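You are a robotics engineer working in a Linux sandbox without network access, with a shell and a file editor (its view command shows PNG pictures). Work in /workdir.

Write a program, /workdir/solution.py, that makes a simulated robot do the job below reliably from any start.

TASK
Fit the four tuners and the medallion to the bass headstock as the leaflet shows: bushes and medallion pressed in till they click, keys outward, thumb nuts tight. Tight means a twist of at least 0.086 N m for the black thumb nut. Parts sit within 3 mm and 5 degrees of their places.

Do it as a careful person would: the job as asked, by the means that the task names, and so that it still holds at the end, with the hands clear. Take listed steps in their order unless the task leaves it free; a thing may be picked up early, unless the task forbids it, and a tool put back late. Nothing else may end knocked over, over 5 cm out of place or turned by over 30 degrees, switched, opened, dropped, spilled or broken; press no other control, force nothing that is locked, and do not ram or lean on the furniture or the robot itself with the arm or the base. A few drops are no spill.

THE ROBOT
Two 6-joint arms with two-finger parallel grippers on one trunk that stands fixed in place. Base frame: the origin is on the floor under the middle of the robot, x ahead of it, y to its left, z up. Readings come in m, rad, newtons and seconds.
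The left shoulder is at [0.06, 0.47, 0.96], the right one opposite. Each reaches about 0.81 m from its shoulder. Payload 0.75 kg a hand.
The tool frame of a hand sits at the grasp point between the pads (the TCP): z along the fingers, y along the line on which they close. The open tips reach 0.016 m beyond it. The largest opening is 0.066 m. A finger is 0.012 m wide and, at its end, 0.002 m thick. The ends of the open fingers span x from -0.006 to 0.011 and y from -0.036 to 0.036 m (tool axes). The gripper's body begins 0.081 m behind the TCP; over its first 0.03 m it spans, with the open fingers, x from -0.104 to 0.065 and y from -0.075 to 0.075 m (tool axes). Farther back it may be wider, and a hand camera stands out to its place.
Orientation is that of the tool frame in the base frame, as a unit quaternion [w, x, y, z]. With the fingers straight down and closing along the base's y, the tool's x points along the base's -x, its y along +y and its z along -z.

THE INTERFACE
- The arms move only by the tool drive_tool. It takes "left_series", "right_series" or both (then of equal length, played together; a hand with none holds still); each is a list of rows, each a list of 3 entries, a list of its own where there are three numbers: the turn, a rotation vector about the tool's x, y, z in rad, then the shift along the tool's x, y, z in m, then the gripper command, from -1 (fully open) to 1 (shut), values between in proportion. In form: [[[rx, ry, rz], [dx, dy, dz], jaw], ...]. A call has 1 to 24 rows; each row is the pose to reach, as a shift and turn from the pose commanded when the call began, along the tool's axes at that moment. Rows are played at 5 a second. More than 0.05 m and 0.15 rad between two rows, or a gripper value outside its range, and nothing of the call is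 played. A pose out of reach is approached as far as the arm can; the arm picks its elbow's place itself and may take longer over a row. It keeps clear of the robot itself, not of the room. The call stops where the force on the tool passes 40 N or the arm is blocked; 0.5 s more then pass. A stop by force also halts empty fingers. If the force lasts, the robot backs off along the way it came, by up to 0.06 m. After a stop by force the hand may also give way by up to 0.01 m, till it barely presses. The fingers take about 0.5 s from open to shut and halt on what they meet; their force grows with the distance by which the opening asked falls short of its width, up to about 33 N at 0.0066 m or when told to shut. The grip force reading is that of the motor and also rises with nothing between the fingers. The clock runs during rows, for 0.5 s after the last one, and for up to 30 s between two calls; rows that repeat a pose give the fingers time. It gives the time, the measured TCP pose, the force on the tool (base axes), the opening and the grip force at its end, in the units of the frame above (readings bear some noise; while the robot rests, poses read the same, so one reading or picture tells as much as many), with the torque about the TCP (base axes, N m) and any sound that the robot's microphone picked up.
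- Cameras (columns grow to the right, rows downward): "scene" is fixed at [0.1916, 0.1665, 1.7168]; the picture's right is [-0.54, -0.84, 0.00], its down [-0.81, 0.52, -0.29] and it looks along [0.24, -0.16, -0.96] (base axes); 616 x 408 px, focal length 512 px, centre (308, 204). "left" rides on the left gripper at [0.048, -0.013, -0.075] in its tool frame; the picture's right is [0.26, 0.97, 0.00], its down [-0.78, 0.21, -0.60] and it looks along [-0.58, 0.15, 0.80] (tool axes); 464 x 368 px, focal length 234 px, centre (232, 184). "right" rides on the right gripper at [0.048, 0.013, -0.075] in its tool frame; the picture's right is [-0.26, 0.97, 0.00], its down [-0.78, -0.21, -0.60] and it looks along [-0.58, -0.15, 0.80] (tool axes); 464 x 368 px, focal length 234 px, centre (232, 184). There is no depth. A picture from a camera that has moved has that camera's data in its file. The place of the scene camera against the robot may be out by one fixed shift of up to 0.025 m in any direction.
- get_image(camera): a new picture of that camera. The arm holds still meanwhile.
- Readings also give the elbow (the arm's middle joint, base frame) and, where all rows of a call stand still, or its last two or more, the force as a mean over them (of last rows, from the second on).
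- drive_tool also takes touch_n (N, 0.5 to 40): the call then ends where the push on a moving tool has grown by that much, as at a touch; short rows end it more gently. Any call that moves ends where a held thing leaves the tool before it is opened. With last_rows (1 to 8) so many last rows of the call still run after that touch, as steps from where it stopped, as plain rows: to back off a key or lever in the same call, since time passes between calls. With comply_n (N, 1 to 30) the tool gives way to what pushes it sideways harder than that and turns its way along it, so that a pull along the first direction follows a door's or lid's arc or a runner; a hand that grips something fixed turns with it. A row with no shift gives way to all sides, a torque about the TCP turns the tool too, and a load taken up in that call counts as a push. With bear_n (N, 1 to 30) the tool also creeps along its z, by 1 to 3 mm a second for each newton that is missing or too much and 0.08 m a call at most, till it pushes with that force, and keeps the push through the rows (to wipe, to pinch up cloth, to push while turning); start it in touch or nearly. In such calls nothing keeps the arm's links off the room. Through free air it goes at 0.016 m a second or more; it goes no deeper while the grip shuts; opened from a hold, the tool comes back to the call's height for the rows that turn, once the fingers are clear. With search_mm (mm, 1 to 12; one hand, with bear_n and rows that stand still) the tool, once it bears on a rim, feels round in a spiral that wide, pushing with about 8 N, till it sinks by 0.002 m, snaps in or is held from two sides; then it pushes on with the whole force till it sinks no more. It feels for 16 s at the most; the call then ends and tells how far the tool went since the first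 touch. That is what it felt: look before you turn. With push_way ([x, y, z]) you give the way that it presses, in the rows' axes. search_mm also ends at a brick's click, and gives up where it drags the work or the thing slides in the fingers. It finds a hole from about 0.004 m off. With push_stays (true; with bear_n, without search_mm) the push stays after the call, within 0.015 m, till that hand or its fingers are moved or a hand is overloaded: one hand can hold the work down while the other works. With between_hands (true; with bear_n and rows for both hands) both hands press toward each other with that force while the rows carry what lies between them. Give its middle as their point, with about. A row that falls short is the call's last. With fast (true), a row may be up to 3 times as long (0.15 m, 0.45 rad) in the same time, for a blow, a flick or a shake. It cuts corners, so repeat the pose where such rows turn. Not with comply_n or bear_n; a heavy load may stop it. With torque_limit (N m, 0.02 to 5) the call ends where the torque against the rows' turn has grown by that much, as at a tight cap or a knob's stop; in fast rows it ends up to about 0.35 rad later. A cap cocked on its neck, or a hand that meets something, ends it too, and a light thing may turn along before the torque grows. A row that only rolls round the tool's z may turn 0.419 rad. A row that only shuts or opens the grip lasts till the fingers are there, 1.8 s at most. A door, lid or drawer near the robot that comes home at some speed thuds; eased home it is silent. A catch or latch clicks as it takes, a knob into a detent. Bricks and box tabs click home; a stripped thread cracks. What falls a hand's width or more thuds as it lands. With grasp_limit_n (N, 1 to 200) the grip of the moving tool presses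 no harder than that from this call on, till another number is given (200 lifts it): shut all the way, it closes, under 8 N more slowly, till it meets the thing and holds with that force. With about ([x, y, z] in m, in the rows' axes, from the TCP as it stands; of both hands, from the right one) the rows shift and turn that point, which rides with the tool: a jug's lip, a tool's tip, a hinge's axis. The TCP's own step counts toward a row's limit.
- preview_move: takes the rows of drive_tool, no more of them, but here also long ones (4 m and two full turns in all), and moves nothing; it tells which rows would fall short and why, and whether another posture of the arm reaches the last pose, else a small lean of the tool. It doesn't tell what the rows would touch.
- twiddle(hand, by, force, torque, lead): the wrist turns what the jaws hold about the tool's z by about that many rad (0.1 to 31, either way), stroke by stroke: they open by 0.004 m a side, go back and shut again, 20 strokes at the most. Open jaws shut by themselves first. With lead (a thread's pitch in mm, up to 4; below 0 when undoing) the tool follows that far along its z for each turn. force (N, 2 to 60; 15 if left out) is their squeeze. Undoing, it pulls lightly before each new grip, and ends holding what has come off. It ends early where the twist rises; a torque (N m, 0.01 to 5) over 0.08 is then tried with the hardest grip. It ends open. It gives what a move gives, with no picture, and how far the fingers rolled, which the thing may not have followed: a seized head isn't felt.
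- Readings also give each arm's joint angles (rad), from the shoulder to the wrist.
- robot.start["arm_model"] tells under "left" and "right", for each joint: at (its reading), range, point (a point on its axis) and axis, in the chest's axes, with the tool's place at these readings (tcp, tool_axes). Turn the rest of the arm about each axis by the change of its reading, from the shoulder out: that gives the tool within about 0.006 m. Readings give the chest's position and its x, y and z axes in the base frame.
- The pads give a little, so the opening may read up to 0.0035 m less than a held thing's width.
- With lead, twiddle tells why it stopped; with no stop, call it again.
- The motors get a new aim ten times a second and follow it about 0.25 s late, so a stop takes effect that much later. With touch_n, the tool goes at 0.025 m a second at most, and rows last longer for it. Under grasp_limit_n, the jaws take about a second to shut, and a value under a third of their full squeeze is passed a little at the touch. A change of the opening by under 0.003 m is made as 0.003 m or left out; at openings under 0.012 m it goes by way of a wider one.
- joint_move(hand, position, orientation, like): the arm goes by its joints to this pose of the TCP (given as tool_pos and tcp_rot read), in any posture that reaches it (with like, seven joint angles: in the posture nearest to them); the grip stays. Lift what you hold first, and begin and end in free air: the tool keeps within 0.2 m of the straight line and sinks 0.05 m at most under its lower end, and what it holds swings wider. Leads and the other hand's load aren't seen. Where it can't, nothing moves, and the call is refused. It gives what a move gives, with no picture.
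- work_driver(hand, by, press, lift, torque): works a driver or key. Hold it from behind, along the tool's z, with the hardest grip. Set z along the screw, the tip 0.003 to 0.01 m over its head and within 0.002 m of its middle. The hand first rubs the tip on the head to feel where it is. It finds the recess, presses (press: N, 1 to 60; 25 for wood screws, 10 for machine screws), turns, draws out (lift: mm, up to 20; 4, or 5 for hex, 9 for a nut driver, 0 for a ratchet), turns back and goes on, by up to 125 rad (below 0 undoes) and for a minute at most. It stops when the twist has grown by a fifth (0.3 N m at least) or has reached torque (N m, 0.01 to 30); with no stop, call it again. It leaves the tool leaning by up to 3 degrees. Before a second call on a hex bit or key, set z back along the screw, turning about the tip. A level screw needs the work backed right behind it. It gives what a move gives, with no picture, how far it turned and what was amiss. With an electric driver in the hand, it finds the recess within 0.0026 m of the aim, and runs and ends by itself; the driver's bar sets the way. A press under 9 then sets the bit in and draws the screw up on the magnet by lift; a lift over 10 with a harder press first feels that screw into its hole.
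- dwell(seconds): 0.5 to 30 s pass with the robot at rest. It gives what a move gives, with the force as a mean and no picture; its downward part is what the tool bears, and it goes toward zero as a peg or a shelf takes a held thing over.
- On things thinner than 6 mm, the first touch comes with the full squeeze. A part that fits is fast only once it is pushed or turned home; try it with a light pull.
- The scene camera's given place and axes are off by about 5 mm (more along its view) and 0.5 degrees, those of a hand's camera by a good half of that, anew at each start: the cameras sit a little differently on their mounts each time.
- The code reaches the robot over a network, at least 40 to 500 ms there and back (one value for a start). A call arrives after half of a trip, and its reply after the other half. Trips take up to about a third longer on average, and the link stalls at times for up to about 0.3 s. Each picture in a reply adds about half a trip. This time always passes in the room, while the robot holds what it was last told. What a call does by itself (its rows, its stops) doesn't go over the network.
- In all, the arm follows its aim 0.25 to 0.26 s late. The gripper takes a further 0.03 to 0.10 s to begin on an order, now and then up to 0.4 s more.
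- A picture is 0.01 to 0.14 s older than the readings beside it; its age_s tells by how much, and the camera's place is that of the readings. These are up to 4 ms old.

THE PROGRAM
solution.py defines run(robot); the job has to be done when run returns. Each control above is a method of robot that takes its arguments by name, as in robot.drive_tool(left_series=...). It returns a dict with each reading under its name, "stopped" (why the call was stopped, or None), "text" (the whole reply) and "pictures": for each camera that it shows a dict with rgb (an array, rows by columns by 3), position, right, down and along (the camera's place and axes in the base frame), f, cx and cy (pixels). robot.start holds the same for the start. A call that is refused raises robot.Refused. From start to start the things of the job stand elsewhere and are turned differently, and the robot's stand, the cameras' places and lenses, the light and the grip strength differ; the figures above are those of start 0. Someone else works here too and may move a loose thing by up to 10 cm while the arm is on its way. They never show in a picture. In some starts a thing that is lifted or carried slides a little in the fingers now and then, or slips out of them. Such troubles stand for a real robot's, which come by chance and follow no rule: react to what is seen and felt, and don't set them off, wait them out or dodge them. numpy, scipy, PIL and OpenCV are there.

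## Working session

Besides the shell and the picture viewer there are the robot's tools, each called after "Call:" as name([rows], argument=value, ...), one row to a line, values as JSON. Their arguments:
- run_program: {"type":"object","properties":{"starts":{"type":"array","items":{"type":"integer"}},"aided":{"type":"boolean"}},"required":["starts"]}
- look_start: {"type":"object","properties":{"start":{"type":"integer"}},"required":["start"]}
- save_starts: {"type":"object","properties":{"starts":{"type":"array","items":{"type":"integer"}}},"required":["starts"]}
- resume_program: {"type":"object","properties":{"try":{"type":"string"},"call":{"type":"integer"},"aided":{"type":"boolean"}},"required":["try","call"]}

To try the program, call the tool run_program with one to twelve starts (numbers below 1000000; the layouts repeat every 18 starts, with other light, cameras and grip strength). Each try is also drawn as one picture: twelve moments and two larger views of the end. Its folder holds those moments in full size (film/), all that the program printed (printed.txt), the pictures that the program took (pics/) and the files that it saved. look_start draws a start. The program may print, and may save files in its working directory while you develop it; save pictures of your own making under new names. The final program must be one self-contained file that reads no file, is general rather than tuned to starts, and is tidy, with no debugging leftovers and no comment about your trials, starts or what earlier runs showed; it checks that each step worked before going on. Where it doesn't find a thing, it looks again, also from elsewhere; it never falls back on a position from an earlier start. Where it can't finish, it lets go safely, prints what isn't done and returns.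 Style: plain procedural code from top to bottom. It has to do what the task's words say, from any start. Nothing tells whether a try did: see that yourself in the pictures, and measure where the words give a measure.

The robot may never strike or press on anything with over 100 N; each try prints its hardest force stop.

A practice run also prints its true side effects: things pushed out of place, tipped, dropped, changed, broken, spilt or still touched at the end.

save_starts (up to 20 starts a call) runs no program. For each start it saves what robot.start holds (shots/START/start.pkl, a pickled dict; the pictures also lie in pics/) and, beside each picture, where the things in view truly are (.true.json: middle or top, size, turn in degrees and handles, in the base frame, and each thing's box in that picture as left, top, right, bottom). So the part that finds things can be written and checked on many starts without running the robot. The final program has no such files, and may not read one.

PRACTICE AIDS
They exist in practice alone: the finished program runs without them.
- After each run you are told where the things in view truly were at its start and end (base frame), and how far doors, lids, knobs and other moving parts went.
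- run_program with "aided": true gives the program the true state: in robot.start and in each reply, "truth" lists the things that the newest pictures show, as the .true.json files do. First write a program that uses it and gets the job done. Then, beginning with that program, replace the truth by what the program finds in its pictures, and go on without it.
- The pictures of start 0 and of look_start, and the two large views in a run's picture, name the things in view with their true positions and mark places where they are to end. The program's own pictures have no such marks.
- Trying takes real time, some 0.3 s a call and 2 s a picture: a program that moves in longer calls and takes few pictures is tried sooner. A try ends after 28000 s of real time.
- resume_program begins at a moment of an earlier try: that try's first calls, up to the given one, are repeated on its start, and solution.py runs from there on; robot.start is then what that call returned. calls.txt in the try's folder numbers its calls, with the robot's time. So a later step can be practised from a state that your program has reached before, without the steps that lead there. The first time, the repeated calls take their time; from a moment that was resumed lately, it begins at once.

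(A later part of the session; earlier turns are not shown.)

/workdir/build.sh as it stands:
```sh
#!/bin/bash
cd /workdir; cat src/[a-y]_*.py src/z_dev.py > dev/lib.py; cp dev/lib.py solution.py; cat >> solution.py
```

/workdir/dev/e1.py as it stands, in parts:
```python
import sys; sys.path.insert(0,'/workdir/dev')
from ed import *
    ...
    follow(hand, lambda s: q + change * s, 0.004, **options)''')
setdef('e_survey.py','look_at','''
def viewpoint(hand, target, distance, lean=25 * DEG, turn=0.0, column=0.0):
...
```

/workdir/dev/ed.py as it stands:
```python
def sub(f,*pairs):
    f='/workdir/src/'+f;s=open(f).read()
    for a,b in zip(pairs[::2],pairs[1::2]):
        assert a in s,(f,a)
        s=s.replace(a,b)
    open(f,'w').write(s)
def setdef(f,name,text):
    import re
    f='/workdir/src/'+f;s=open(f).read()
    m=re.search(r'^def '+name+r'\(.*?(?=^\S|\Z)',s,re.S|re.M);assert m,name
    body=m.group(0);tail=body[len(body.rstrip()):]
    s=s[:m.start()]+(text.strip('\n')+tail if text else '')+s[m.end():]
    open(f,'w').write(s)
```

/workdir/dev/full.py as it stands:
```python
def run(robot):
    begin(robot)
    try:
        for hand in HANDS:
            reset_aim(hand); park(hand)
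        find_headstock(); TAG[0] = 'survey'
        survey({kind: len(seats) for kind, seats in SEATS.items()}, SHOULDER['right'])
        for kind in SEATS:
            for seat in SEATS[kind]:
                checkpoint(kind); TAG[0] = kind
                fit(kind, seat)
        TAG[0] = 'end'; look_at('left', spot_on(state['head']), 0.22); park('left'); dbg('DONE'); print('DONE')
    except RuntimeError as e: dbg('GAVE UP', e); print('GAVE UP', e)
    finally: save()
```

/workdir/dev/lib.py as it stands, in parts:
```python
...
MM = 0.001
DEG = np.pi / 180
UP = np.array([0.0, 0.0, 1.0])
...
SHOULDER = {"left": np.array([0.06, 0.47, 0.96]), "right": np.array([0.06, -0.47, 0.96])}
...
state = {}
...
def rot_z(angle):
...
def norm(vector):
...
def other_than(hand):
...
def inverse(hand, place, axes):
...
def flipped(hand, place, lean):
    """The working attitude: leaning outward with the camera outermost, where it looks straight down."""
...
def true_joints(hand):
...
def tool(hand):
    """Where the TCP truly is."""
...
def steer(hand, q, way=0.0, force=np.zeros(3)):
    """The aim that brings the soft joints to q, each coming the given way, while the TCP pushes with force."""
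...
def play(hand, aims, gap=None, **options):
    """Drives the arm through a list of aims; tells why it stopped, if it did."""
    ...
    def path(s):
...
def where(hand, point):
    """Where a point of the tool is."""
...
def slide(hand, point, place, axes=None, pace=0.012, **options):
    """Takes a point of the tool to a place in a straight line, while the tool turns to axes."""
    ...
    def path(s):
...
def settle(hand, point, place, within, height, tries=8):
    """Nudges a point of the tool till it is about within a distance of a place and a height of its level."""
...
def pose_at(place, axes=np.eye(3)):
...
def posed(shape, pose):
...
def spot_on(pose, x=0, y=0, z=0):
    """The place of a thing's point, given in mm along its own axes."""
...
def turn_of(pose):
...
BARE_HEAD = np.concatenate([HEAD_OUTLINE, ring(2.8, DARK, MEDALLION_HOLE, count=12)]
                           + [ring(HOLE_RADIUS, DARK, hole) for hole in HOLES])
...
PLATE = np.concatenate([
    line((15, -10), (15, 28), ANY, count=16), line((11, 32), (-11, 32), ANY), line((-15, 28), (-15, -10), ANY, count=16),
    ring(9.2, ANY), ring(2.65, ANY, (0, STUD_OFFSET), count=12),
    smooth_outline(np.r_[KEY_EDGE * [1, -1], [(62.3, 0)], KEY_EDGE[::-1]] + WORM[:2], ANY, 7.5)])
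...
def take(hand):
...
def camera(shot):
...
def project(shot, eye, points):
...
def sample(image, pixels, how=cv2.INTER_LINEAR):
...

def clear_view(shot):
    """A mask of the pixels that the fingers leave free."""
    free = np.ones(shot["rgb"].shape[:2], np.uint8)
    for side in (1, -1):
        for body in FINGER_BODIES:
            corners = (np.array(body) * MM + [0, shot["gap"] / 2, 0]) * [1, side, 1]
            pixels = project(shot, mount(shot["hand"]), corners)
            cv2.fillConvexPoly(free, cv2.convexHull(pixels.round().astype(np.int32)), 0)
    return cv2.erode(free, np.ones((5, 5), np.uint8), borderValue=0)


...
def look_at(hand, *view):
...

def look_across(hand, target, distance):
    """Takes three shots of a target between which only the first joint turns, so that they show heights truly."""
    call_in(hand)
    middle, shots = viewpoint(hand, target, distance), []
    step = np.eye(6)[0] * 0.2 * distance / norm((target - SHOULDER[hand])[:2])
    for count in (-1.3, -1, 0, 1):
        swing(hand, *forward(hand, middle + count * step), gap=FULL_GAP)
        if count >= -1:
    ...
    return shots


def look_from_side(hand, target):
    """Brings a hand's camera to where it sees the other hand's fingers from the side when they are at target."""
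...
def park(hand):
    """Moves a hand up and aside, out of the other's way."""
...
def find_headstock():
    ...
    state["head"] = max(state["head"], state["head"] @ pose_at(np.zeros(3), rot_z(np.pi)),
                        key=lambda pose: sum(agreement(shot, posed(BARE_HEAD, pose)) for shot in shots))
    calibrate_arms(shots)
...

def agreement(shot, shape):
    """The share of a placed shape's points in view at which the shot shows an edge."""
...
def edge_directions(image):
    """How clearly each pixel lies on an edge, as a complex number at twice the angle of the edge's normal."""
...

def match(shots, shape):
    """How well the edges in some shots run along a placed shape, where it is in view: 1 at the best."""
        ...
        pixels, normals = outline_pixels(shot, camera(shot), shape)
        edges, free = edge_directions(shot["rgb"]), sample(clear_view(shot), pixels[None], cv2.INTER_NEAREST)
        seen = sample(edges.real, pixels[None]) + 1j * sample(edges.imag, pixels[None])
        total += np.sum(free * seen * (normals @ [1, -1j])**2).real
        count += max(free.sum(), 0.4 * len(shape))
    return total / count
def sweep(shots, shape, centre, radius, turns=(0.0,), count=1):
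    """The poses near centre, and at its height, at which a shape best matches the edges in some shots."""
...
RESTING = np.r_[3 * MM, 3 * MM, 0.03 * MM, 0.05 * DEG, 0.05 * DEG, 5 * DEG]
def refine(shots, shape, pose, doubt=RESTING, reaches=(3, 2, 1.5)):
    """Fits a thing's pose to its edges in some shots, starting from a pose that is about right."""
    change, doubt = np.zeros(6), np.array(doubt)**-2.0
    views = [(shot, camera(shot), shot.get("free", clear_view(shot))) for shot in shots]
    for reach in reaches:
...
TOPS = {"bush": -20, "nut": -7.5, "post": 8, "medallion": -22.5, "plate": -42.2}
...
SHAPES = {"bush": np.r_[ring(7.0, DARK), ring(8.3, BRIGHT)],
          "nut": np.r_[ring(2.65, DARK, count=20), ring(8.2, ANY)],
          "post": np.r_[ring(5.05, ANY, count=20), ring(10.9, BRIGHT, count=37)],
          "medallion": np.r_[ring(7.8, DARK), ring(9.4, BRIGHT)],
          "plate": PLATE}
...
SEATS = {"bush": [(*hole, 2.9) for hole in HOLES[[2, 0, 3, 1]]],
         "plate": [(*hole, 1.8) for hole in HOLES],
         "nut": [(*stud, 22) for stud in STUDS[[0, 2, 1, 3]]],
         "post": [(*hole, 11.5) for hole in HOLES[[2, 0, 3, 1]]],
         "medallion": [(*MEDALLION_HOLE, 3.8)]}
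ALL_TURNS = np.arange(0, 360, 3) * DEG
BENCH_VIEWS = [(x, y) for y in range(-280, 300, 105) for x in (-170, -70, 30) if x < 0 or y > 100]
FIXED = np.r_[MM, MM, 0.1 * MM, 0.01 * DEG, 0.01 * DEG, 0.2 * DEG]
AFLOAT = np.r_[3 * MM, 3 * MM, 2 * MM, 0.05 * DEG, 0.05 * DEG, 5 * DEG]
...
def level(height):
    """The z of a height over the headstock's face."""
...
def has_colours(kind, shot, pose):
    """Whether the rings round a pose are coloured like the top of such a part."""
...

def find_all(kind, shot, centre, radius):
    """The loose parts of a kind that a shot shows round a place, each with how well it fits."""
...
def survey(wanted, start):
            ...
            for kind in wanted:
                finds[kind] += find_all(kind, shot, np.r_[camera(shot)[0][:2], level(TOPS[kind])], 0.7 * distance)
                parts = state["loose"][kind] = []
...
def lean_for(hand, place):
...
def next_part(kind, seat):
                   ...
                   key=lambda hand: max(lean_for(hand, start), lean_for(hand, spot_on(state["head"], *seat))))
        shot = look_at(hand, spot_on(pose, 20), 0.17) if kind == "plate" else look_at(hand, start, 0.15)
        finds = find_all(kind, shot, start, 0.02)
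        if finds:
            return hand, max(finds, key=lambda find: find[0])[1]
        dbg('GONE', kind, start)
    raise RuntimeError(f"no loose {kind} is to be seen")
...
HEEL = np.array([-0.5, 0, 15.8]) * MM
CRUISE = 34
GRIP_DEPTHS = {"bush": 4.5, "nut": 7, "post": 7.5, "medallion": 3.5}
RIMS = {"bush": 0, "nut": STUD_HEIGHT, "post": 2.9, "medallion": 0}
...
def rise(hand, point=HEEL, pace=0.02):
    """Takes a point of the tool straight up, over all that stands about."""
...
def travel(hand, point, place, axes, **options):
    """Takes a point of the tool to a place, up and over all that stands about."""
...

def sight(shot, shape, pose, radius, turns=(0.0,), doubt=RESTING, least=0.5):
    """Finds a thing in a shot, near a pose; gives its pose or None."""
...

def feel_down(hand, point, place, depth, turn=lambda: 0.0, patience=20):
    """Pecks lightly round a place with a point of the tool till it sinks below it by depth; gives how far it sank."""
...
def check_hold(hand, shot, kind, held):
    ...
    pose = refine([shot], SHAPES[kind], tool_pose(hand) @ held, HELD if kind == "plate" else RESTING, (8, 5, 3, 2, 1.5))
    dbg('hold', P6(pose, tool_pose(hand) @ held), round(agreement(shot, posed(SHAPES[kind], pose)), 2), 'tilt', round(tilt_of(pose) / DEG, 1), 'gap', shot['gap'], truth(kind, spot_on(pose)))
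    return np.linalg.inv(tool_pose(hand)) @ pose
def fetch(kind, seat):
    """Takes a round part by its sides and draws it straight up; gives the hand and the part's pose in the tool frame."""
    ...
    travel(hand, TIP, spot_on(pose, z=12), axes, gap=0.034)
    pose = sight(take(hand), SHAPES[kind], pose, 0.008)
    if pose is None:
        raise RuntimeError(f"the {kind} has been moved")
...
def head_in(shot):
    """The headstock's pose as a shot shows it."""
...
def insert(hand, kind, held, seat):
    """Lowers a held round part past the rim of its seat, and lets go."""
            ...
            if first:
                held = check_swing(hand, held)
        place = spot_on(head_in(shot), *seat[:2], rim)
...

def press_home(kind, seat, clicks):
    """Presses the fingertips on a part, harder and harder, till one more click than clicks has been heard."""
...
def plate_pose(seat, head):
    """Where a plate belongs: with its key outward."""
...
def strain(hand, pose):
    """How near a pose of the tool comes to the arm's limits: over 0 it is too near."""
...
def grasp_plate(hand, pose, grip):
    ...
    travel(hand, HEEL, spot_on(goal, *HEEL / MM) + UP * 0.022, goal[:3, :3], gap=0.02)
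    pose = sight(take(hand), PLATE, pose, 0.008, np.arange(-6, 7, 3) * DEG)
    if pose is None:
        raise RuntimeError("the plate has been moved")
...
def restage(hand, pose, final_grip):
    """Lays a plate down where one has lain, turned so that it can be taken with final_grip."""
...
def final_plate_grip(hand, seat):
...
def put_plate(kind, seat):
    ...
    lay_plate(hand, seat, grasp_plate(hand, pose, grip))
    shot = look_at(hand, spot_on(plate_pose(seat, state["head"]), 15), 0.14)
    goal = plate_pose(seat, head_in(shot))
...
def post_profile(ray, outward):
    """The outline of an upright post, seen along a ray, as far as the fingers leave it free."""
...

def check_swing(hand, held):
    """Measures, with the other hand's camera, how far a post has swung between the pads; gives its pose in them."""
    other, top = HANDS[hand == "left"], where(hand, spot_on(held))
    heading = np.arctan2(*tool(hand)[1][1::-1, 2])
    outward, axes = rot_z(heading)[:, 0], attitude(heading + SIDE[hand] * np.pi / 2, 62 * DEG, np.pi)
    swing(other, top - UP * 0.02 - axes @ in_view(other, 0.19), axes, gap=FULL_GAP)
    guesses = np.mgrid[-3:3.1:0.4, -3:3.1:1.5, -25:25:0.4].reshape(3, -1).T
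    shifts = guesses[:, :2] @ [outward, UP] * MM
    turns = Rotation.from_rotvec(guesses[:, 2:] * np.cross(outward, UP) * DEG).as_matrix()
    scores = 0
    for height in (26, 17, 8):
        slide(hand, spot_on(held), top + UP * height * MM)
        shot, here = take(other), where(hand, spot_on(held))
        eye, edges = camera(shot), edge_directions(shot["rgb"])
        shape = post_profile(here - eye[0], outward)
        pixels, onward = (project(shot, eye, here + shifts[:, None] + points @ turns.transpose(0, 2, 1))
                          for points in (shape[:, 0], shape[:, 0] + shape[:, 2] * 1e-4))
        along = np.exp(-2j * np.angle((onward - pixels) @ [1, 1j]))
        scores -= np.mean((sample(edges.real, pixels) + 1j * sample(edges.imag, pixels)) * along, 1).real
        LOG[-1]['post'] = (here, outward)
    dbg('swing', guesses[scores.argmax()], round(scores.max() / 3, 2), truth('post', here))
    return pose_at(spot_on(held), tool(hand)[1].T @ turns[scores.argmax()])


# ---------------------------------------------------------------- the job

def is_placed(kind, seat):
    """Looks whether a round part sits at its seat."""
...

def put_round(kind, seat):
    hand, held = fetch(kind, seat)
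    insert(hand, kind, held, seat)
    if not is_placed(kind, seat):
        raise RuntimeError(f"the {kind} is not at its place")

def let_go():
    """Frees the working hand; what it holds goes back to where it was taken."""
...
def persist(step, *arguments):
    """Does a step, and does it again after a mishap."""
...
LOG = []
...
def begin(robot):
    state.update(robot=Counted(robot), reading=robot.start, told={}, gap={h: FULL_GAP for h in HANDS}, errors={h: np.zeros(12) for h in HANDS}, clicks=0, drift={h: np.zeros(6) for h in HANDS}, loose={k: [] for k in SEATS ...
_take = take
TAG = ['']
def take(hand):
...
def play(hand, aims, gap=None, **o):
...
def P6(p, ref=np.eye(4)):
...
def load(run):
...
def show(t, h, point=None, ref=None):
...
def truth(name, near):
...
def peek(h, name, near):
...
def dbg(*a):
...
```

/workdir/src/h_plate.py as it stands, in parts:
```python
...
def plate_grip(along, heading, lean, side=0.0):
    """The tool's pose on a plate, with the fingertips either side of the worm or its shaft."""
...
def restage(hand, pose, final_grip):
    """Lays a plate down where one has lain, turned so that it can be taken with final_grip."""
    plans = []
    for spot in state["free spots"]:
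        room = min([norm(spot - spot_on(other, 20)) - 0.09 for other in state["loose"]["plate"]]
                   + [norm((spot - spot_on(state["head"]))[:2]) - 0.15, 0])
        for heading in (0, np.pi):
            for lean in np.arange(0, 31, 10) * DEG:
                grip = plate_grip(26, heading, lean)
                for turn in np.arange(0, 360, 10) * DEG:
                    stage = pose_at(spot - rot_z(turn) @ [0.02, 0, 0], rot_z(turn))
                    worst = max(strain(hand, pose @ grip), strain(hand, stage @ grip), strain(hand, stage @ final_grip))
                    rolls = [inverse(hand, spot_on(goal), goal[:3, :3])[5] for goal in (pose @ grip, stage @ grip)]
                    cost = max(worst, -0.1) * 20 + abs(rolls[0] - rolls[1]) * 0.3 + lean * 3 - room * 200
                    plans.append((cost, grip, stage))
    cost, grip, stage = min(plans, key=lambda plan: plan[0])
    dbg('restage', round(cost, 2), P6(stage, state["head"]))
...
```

```bash
cd /workdir; cat > dev/e2.py <<'E'
import sys; sys.path.insert(0,'/workdir/dev')
from ed import *
setdef('e_survey.py','agreement','')
sub('e_survey.py','key=lambda pose: sum(agreement(shot, posed(BARE_HEAD, pose)) for shot in shots))','key=lambda pose: match(shots, posed(BARE_HEAD, pose)))',
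'''        edges, free = edge_directions(shot["rgb"]), sample(clear_view(shot), pixels[None], cv2.INTER_NEAREST)
        seen = sample(edges.real, pixels[None]) + 1j * sample(edges.imag, pixels[None])
        total += np.sum(free * seen * (normals @ [1, -1j])**2).real
''','''        free = sample(clear_view(shot), pixels[None], cv2.INTER_NEAREST)
        total += np.sum(free * edges_at(shot, pixels[None]) * (normals @ [1, -1j])**2).real
''','''def match(''','''def edges_at(shot, pixels):
    if "edges" not in shot:
        edges = edge_directions(shot["rgb"])
        shot["edges"] = np.dstack([edges.real, edges.imag])
    return sample(shot["edges"], pixels) @ [1, 1j]


def match(''','shot.get("free", clear_view(shot))','clear_view(shot)')
sub('f_skill.py','for x in (-170, -70, 30) if x < 0 or y > 100]','for x in (-170, -70, 30, 120) if x < 0 or y > x + 100]')
setdef('f_skill.py','find_all','''
def is_loose(kind, shots, pose):
    """Whether some shots show a part at a pose that is not one of its seats."""
    place = spot_on(np.linalg.inv(state["head"]) @ pose)[:2] / MM
    return (norm(np.array(SEATS[kind])[:, :2] - place).min() > 14 and match(shots, posed(SHAPES[kind], pose)) > 0.6
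            and any(has_colours(kind, shot, pose) for shot in shots))


def find_all(kind, shot, centre, radius):
    """The loose parts of a kind that a shot shows round a place, each with how well it fits."""
    finds = []
    for pose in sweep([shot], SHAPES[kind], centre, radius, ALL_TURNS if kind == "plate" else (0.0,), 8):
        pose = refine([shot], SHAPES[kind], pose)
        on_head = (abs(spot_on(np.linalg.inv(state["head"]) @ pose)[:2]) < [45 * MM, 95 * MM]).all()
        if is_loose(kind, [shot], pose) and not on_head:
            finds.append((match([shot], posed(SHAPES[kind], pose)), pose))
    return finds


def sight(shots, kind, pose, radius, lifts=(0,)):
    """The pose of a part near a given one, lifted by one of so many mm, that matches some shots best, and how well."""
    shape, turns = SHAPES[kind], turn_of(pose) + np.arange(-9, 10, 3) * DEG if kind == "plate" else (0.0,)
    finds = [refine(shots, shape, sweep(shots, shape, spot_on(pose) + UP * lift * MM, radius, turns)[0],
                    AFLOAT if len(shots) > 1 else RESTING) for lift in lifts]
    scores = [match(shots, posed(shape, find)) for find in finds]
    dbg('sight%d' % len(shots), P6(finds[np.argmax(scores)], pose), round(max(scores), 2))
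    return finds[np.argmax(scores)], max(scores)
''')
s=open('/workdir/src/f_skill.py').read()
i=s.index('def sight(shot, shape'); j=s.index('def feel_down'); open('/workdir/src/f_skill.py','w').write(s[:i]+s[j:])
sub('f_skill.py','np.r_[camera(shot)[0][:2], level(TOPS[kind])], 0.7 * distance)','np.r_[middle[:2], level(TOPS[kind])], 0.7 * distance)',
'''target, distance)
            for kind''','''target, distance)
            middle = (camera(shot)[0] + target) / 2
            for kind''',
'''        shot = look_at(hand, spot_on(pose, 20), 0.17) if kind == "plate" else look_at(hand, start, 0.15)
        finds = find_all(kind, shot, start, 0.02)
        if finds:
            return hand, max(finds, key=lambda find: find[0])[1]
''','''        shots = look_across(hand, spot_on(pose, 20), 0.17) if kind == "plate" else look_across(hand, start, 0.15)
        pose = sight(shots, kind, pose, 0.012)[0]
        if is_loose(kind, shots, pose):
            return hand, pose
''','"bush": 4.5, "nut": 7, "post": 7.5, "medallion": 3.5}','"bush": 6, "nut": 7, "post": 7, "medallion": 4}',
"round(agreement(shot, posed(SHAPES[kind], pose)), 2)","round(match([shot], posed(SHAPES[kind], pose)), 2)",
'''    pose = sight(take(hand), SHAPES[kind], pose, 0.008)
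    if pose is None:''','''    pose, score = sight([take(hand)], kind, pose, 0.006)
    if score < 0.45:''')
sub('h_plate.py','''    pose = sight(take(hand), PLATE, pose, 0.008, np.arange(-6, 7, 3) * DEG)
    if pose is None:''','''    pose, score = sight([take(hand)], "plate", pose, 0.008)
    if score < 0.4:''')
s=open('/workdir/src/h_plate.py').read(); i=s.index('    shot = look_at(hand, spot_on(plate_pose(seat'); open('/workdir/src/h_plate.py','w').write(s[:i])
setdef('j_post.py','check_swing','''
def check_swing(hand, held):
    """Measures, with the other hand's camera, how far a post has swung between the pads; gives its pose in them."""
    other, top = other_than(hand), where(hand, spot_on(held))
    outward = rot_z(np.arctan2(*tool(hand)[1][1::-1, 2]))[:, 0]
    guesses = np.mgrid[-4:4.1:0.4, -3:3.1:1.5, -25:25:0.4].reshape(3, -1).T
    shifts = guesses[:, :2] @ [outward, UP] * MM
    turns = Rotation.from_rotvec(guesses[:, 2:] * np.cross(outward, UP) * DEG).as_matrix()
    scores = 0
    try:
        look_from_side(other, top - UP * 0.02)
        for height in (26, 17, 8):
            slide(hand, spot_on(held), top + UP * height * MM)
            shot, here = {**take(other), "slack": state["side slack"][other]}, where(hand, spot_on(held))
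            shape = post_profile(here - camera(shot)[0], outward)
            pixels, onward = (project(shot, camera(shot), here + shifts[:, None] + points @ turns.transpose(0, 2, 1))
                              for points in (shape[:, 0], shape[:, 0] + shape[:, 2] * 1e-4))
            scores -= np.mean(edges_at(shot, pixels) * np.exp(-2j * np.angle((onward - pixels) @ [1, 1j])), 1).real
            LOG[-1]['post'] = (here, outward)
    finally:
        park(other)
    dbg('swing', guesses[scores.argmax()], round(scores.max() / 3, 2), truth('post', here))
    return pose_at(spot_on(held), tool(hand)[1].T @ turns[scores.argmax()])
''')
setdef('g_bush.py','press_home','''
def press(hand, top, gap, forces, offset):
    """Presses the fingertips on a top, harder and harder, till it clicks; gives how far they skidded sideways."""
    axes, clicks = flipped(hand, top, lean_for(hand, top)), state["clicks"]
    top = top + axes[:, 1] * offset
    travel(hand, HEEL, top + UP * 6 * MM, axes, gap=gap)
    settle(hand, HEEL, top + UP * 1.5 * MM, 0.35 * MM, 0.7 * MM, 12)
    show('over', hand, HEEL, top)
    q, skid = true_joints(hand), 0.0
    for force in forces:
        stopped = play(hand, [steer(hand, q, np.eye(6)[1], -UP * force)] * 4)
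        skid = (where(hand, HEEL) - top) @ axes[:, 1]
        show('press %d' % force, hand, HEEL, top)
        if stopped or state["clicks"] > clicks or abs(skid) > 2.2 * MM:
            break
    play(hand, [steer(hand, inverse(hand, top + UP * 7 * MM - axes @ HEEL, axes))] * 2)
    rise(hand)
    return skid


def press_home(kind, seat, clicks):
    """Presses on a part till so many clicks have been heard in all."""
    hand = state["at work"]
    for attempt in range(6):
        if state["clicks"] >= clicks:
            return
        top = spot_on(head_in(look_at(hand, spot_on(state["head"], *seat), 0.135)), *seat) + UP * MM
        gap = (10.2, 13)[attempt % 2] * MM if kind == "bush" else 0
        skid = press(hand, top, gap, (1, 6, 12, 18, 22, 25, 28)[:5 + attempt], state["press offset"])
        if abs(skid) > 1.5 * MM:
            state["press offset"] -= 0.4 * MM * np.sign(skid)
        peek(hand, kind, top)
    if state["clicks"] < clicks:
        raise RuntimeError(f"the {kind} does not click")
''')
s=open('/workdir/src/m_job.py').read()
setdef('m_job.py','is_placed','''
def find_placed(kind, seat):
    """Looks at a seat; gives the pose of the part there against the pose that it should have, or None."""
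    goal = plate_pose(seat, np.eye(4)) if kind == "plate" else pose_at(np.array(seat) * MM)
    target = spot_on(state["head"] @ goal, 15 * (kind == "plate"))
    shots = look_across(state["at work"], target + UP * max(level(8) - target[2], 0), 0.135)
    goal = head_in(shots[1]) @ goal
    pose, score = sight(shots, kind, goal, 2.5 * MM, range(0, 13, 3))
    dbg('placed', [has_colours(kind, shot, pose) for shot in shots].count(True), truth(kind, spot_on(goal, 23 * (kind == 'plate'))))
    return np.linalg.inv(goal) @ pose if score > 0.55 else None
''')
setdef('m_job.py','put_round','''
def put_round(kind, seat):
    hand, held = fetch(kind, seat)
    insert(hand, kind, held, seat)
''')
setdef('m_job.py','fit','''
def place_part(kind, seat):
    """Brings a part to a seat, again after a mishap, till it is seen there."""
    for _ in range(6):
        try:
            (put_plate if kind == "plate" else put_round)(kind, seat)
        except RuntimeError as mishap:
            dbg('MISHAP', mishap)
            let_go()
        state["taken at"] = None
        pose = persist(find_placed, kind, seat)
        T = [t for t in state['robot'].truth or [] if kind in t['name'] and norm((t['centre'] - spot_on(pose_at([0.533, 0.063, 0.784]) @ plate_pose(seat, np.eye(4)), 23 * (kind == 'plate')))[:2]) < 0.004]
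        if kind != 'medallion':
            if bool(T) != (pose is not None): dbg('WRONG')
            if T: return pose
        elif pose is not None:
            return pose
    raise RuntimeError(f"no {kind} could be put at its place")


def fit(kind, seat):
    clicks = state["clicks"] + (kind in ("bush", "medallion"))
    TAG[0] = 'neg' + kind; find_placed(kind, seat); TAG[0] = kind
    place_part(kind, seat)
    if kind == "nut":
        persist(screw_down, seat)
    elif kind != "plate":
        persist(press_home, kind, seat, clicks)
    if kind != "plate":
        state["marks"][seat[:2]] = posed(SHAPES[kind], pose_at(np.array(seat) * MM))
''')
sub('z_dev.py',"'free spots': []}","'free spots': [], 'side slack': {}, 'press offset': 0.0}")
E
python dev/e2.py; ./build.sh < dev/full.py; cat > dev/t3.py <<'E'
import sys; sys.path.insert(0,'dev')
import lib
from lib import *
import json,glob
load('37:0'); state['head']=pose_at([0.533,0.063,0.784])
class Stop(Exception): pass
def gp(hand,pose,grip): print('   strain %.2f'%strain(hand,pose@grip),'lean %.0f'%(np.arccos(-grip[2,2])/DEG)); raise Stop
lib.grasp_plate=gp
for s in (3,12,13,14,17,15,5):
    T=json.load(open([f for f in glob.glob(f'shots/{s}/**/*.true.json',recursive=True) if 'scene' in f][0])); T=T if isinstance(T,list) else T['things']
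    P=[pose_at(np.r_[t['centre'][:2],0.7418],rot_z((t['yaw']-90)*DEG))@pose_at([-0.024,0,0]) for t in T if 'plate' in t['name']]
    P.sort(key=lambda p:norm(spot_on(p)-SHOULDER['left'])); state['free spots']=[]; print('==',s)
    for seat in SEATS['plate']:
        pose=P.pop(0); state['loose']['plate']=P; grip=final_plate_grip('left',seat); state['free spots'].append(spot_on(pose,20))
        print(P6(pose,state['head'])[[0,1,5]],'%.2f'%strain('left',pose@grip))
        if strain('left',pose@grip)>0 or norm((spot_on(pose) - spot_on(state["head"]))[:2]) < 0.115:
            try: restage('left',pose,grip)
            except Stop: pass
E
python dev/t3.py | tr -s ' ' | tr '\n' ' ' | sed 's/==/\n/g'
```

```text
 3 [ -45.3 227.8 -171. ] -0.33 [ -53.4 119.6 -169. ] 0.19 restage -1.96 [ -47.7 234.6 -42.2 -0. -0. -150. ]  strain -0.60 lean 0 [ 71. 144.4 -179. ] -0.26 [ 174.8 256.4 -162. ] 0.11 restage -0.4 [ 71. 144.1 -42.2 0. 0. 180. ]  strain -0.21 lean 30 
 12 [-103.6 271.4 159. ] -0.64 [ -58.6 105.4 -167. ] 0.19 restage -2.0 [-104.9 288.6 -42.2 -0. -0. -150. ]  strain -0.54 lean 0 [ 44. 157.4 -179. ] -0.32 [ 161. 254.4 -179. ] 0.04 restage -0.19 [ 44. 157.1 -42.2 0. 0. 180. ]  strain -0.18 lean 30 
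 13 [-61.8 250.6 143. ] -0.36 [ -39. 140.3 -177. ] 0.27 restage -1.98 [ -59. 269.4 -42.2 -0. -0. -160. ]  strain -0.60 lean 0 [ 62. 147.4 -179. ] -0.30 [187.5 225. 168. ] 0.30 restage 6.57 [187.6 225.7 -42.2 0. 0. 170. ]  strain 0.30 lean 10 
 14 [-104.8 217.6 143. ] -0.51 [-50.6 97.1 153. ] 0.46 restage -1.98 [-102. 222.8 -42.2 0. 0. 160. ]  strain -0.50 lean 0 [ 81. 141.3 -177. ] -0.20 [ 181.6 252.4 -137. ] 0.26 restage 3.22 [ 79.8 147. -42.2 -0. -0. -160. ]  strain 0.08 lean 30 
 17 [ -42. 292. -163.] -0.44 [ -40.7 162.8 -166. ] 0.14 restage -1.99 [ -43.9 296.2 -42.2 -0. -0. -150. ]  strain -0.57 lean 0 [ 71.9 149.9 175. ] -0.13 [ 193.4 185.6 -159. ] 0.36 restage 3.07 [ 72. 151.7 -42.2 0. 0. 180. ]  strain 0.07 lean 30 
 15 [-84.2 229. 150. ] -0.43 [ 51. 289.3 -177. ] 0.52 restage -1.99 [-81.8 235.5 -42.2 0. 0. 170. ]  strain -0.43 lean 0 [ 2.9 135.5 -174. ] -0.37 [ -64. 25. -180.] -0.45 restage -2.0 [ -82.7 245.8 -42.2 -0. -0. -160. ]  strain -0.31 lean 0 
 5 [-137.8 271.2 -165. ] -0.75 [ -6.5 274. -168. ] 0.18 restage -1.98 [-137.4 269.5 -42.2 -0. -0. -170. ]  strain -0.54 lean 0 [-60.8 90.8 165. ] -0.23 restage -1.98 [ -6.4 273.3 -42.2 -0. -0. -170. ]  strain -0.54 lean 0 [ 58.8 155.9 -173. ] -0.35 
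```

```bash
cd /workdir; cat > dev/e2.py <<'E'
import sys; sys.path.insert(0,'/workdir/dev')
from ed import *
sub('h_plate.py','''    plans = []
''','''    grips = [(lean * 3 + abs(side) * 6, plate_grip(26, heading, lean, side)) for heading in (0, np.pi)
             for lean in np.arange(0, 41, 10) * DEG for side in np.arange(-16, 17, 8) * DEG]
    plans = []
''','''        for heading in (0, np.pi):
            for lean in np.arange(0, 31, 10) * DEG:
                grip = plate_grip(26, heading, lean)
                for turn in np.arange(0, 360, 10) * DEG:
                    stage = pose_at(spot - rot_z(turn) @ [0.02, 0, 0], rot_z(turn))
                    worst = max(strain(hand, pose @ grip), strain(hand, stage @ grip), strain(hand, stage @ final_grip))
                    rolls = [inverse(hand, spot_on(goal), goal[:3, :3])[5] for goal in (pose @ grip, stage @ grip)]
                    cost = max(worst, -0.1) * 20 + abs(rolls[0] - rolls[1]) * 0.3 + lean * 3 - room * 200
                    plans.append((cost, grip, stage))
''','''        for turn in np.arange(0, 360, 10) * DEG:
            stage = pose_at(spot - rot_z(turn) @ [0.02, 0, 0], rot_z(turn))
            for awkwardness, grip in grips * bool(strain(hand, stage @ final_grip) < 0.3):
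                worst = max(strain(hand, pose @ grip), strain(hand, stage @ grip), strain(hand, stage @ final_grip))
                rolls = [inverse(hand, spot_on(goal), goal[:3, :3])[5] for goal in (pose @ grip, stage @ grip)]
                plans.append((max(worst, -0.1) * 20 + abs(rolls[0] - rolls[1]) * 0.3 + awkwardness - room * 200, grip, stage))
''')
E
python dev/e2.py; ./build.sh < dev/full.py; time python dev/t3.py | tr -s ' ' | tr '\n' ' ' | sed 's/==/\n/g' | grep -oE "\[ ?1[0-9][0-9]\..*"
```

```text
[ 174.8 256.4 -162. ] 0.11 restage -0.4 [ 71. 144.1 -42.2 0. 0. 180. ]  strain -0.21 lean 30 
[ 161. 254.4 -179. ] 0.04 restage -0.19 [ 44. 157.1 -42.2 0. 0. 180. ]  strain -0.18 lean 30 
[187.5 225. 168. ] 0.30 restage 2.02 [ 62. 147.1 -42.2 0. 0. 180. ]  strain -0.07 lean 34 
[ 181.6 252.4 -137. ] 0.26 restage 0.75 [ 78.3 150.2 -42.2 -0. -0. -150. ]  strain -0.12 lean 25 
[ 193.4 185.6 -159. ] 0.36 restage 1.12 [ 70.8 158.5 -42.2 -0. -0. -160. ]  strain -0.14 lean 41 
real	0m13.950s
user	0m13.532s
sys	0m0.507s
```

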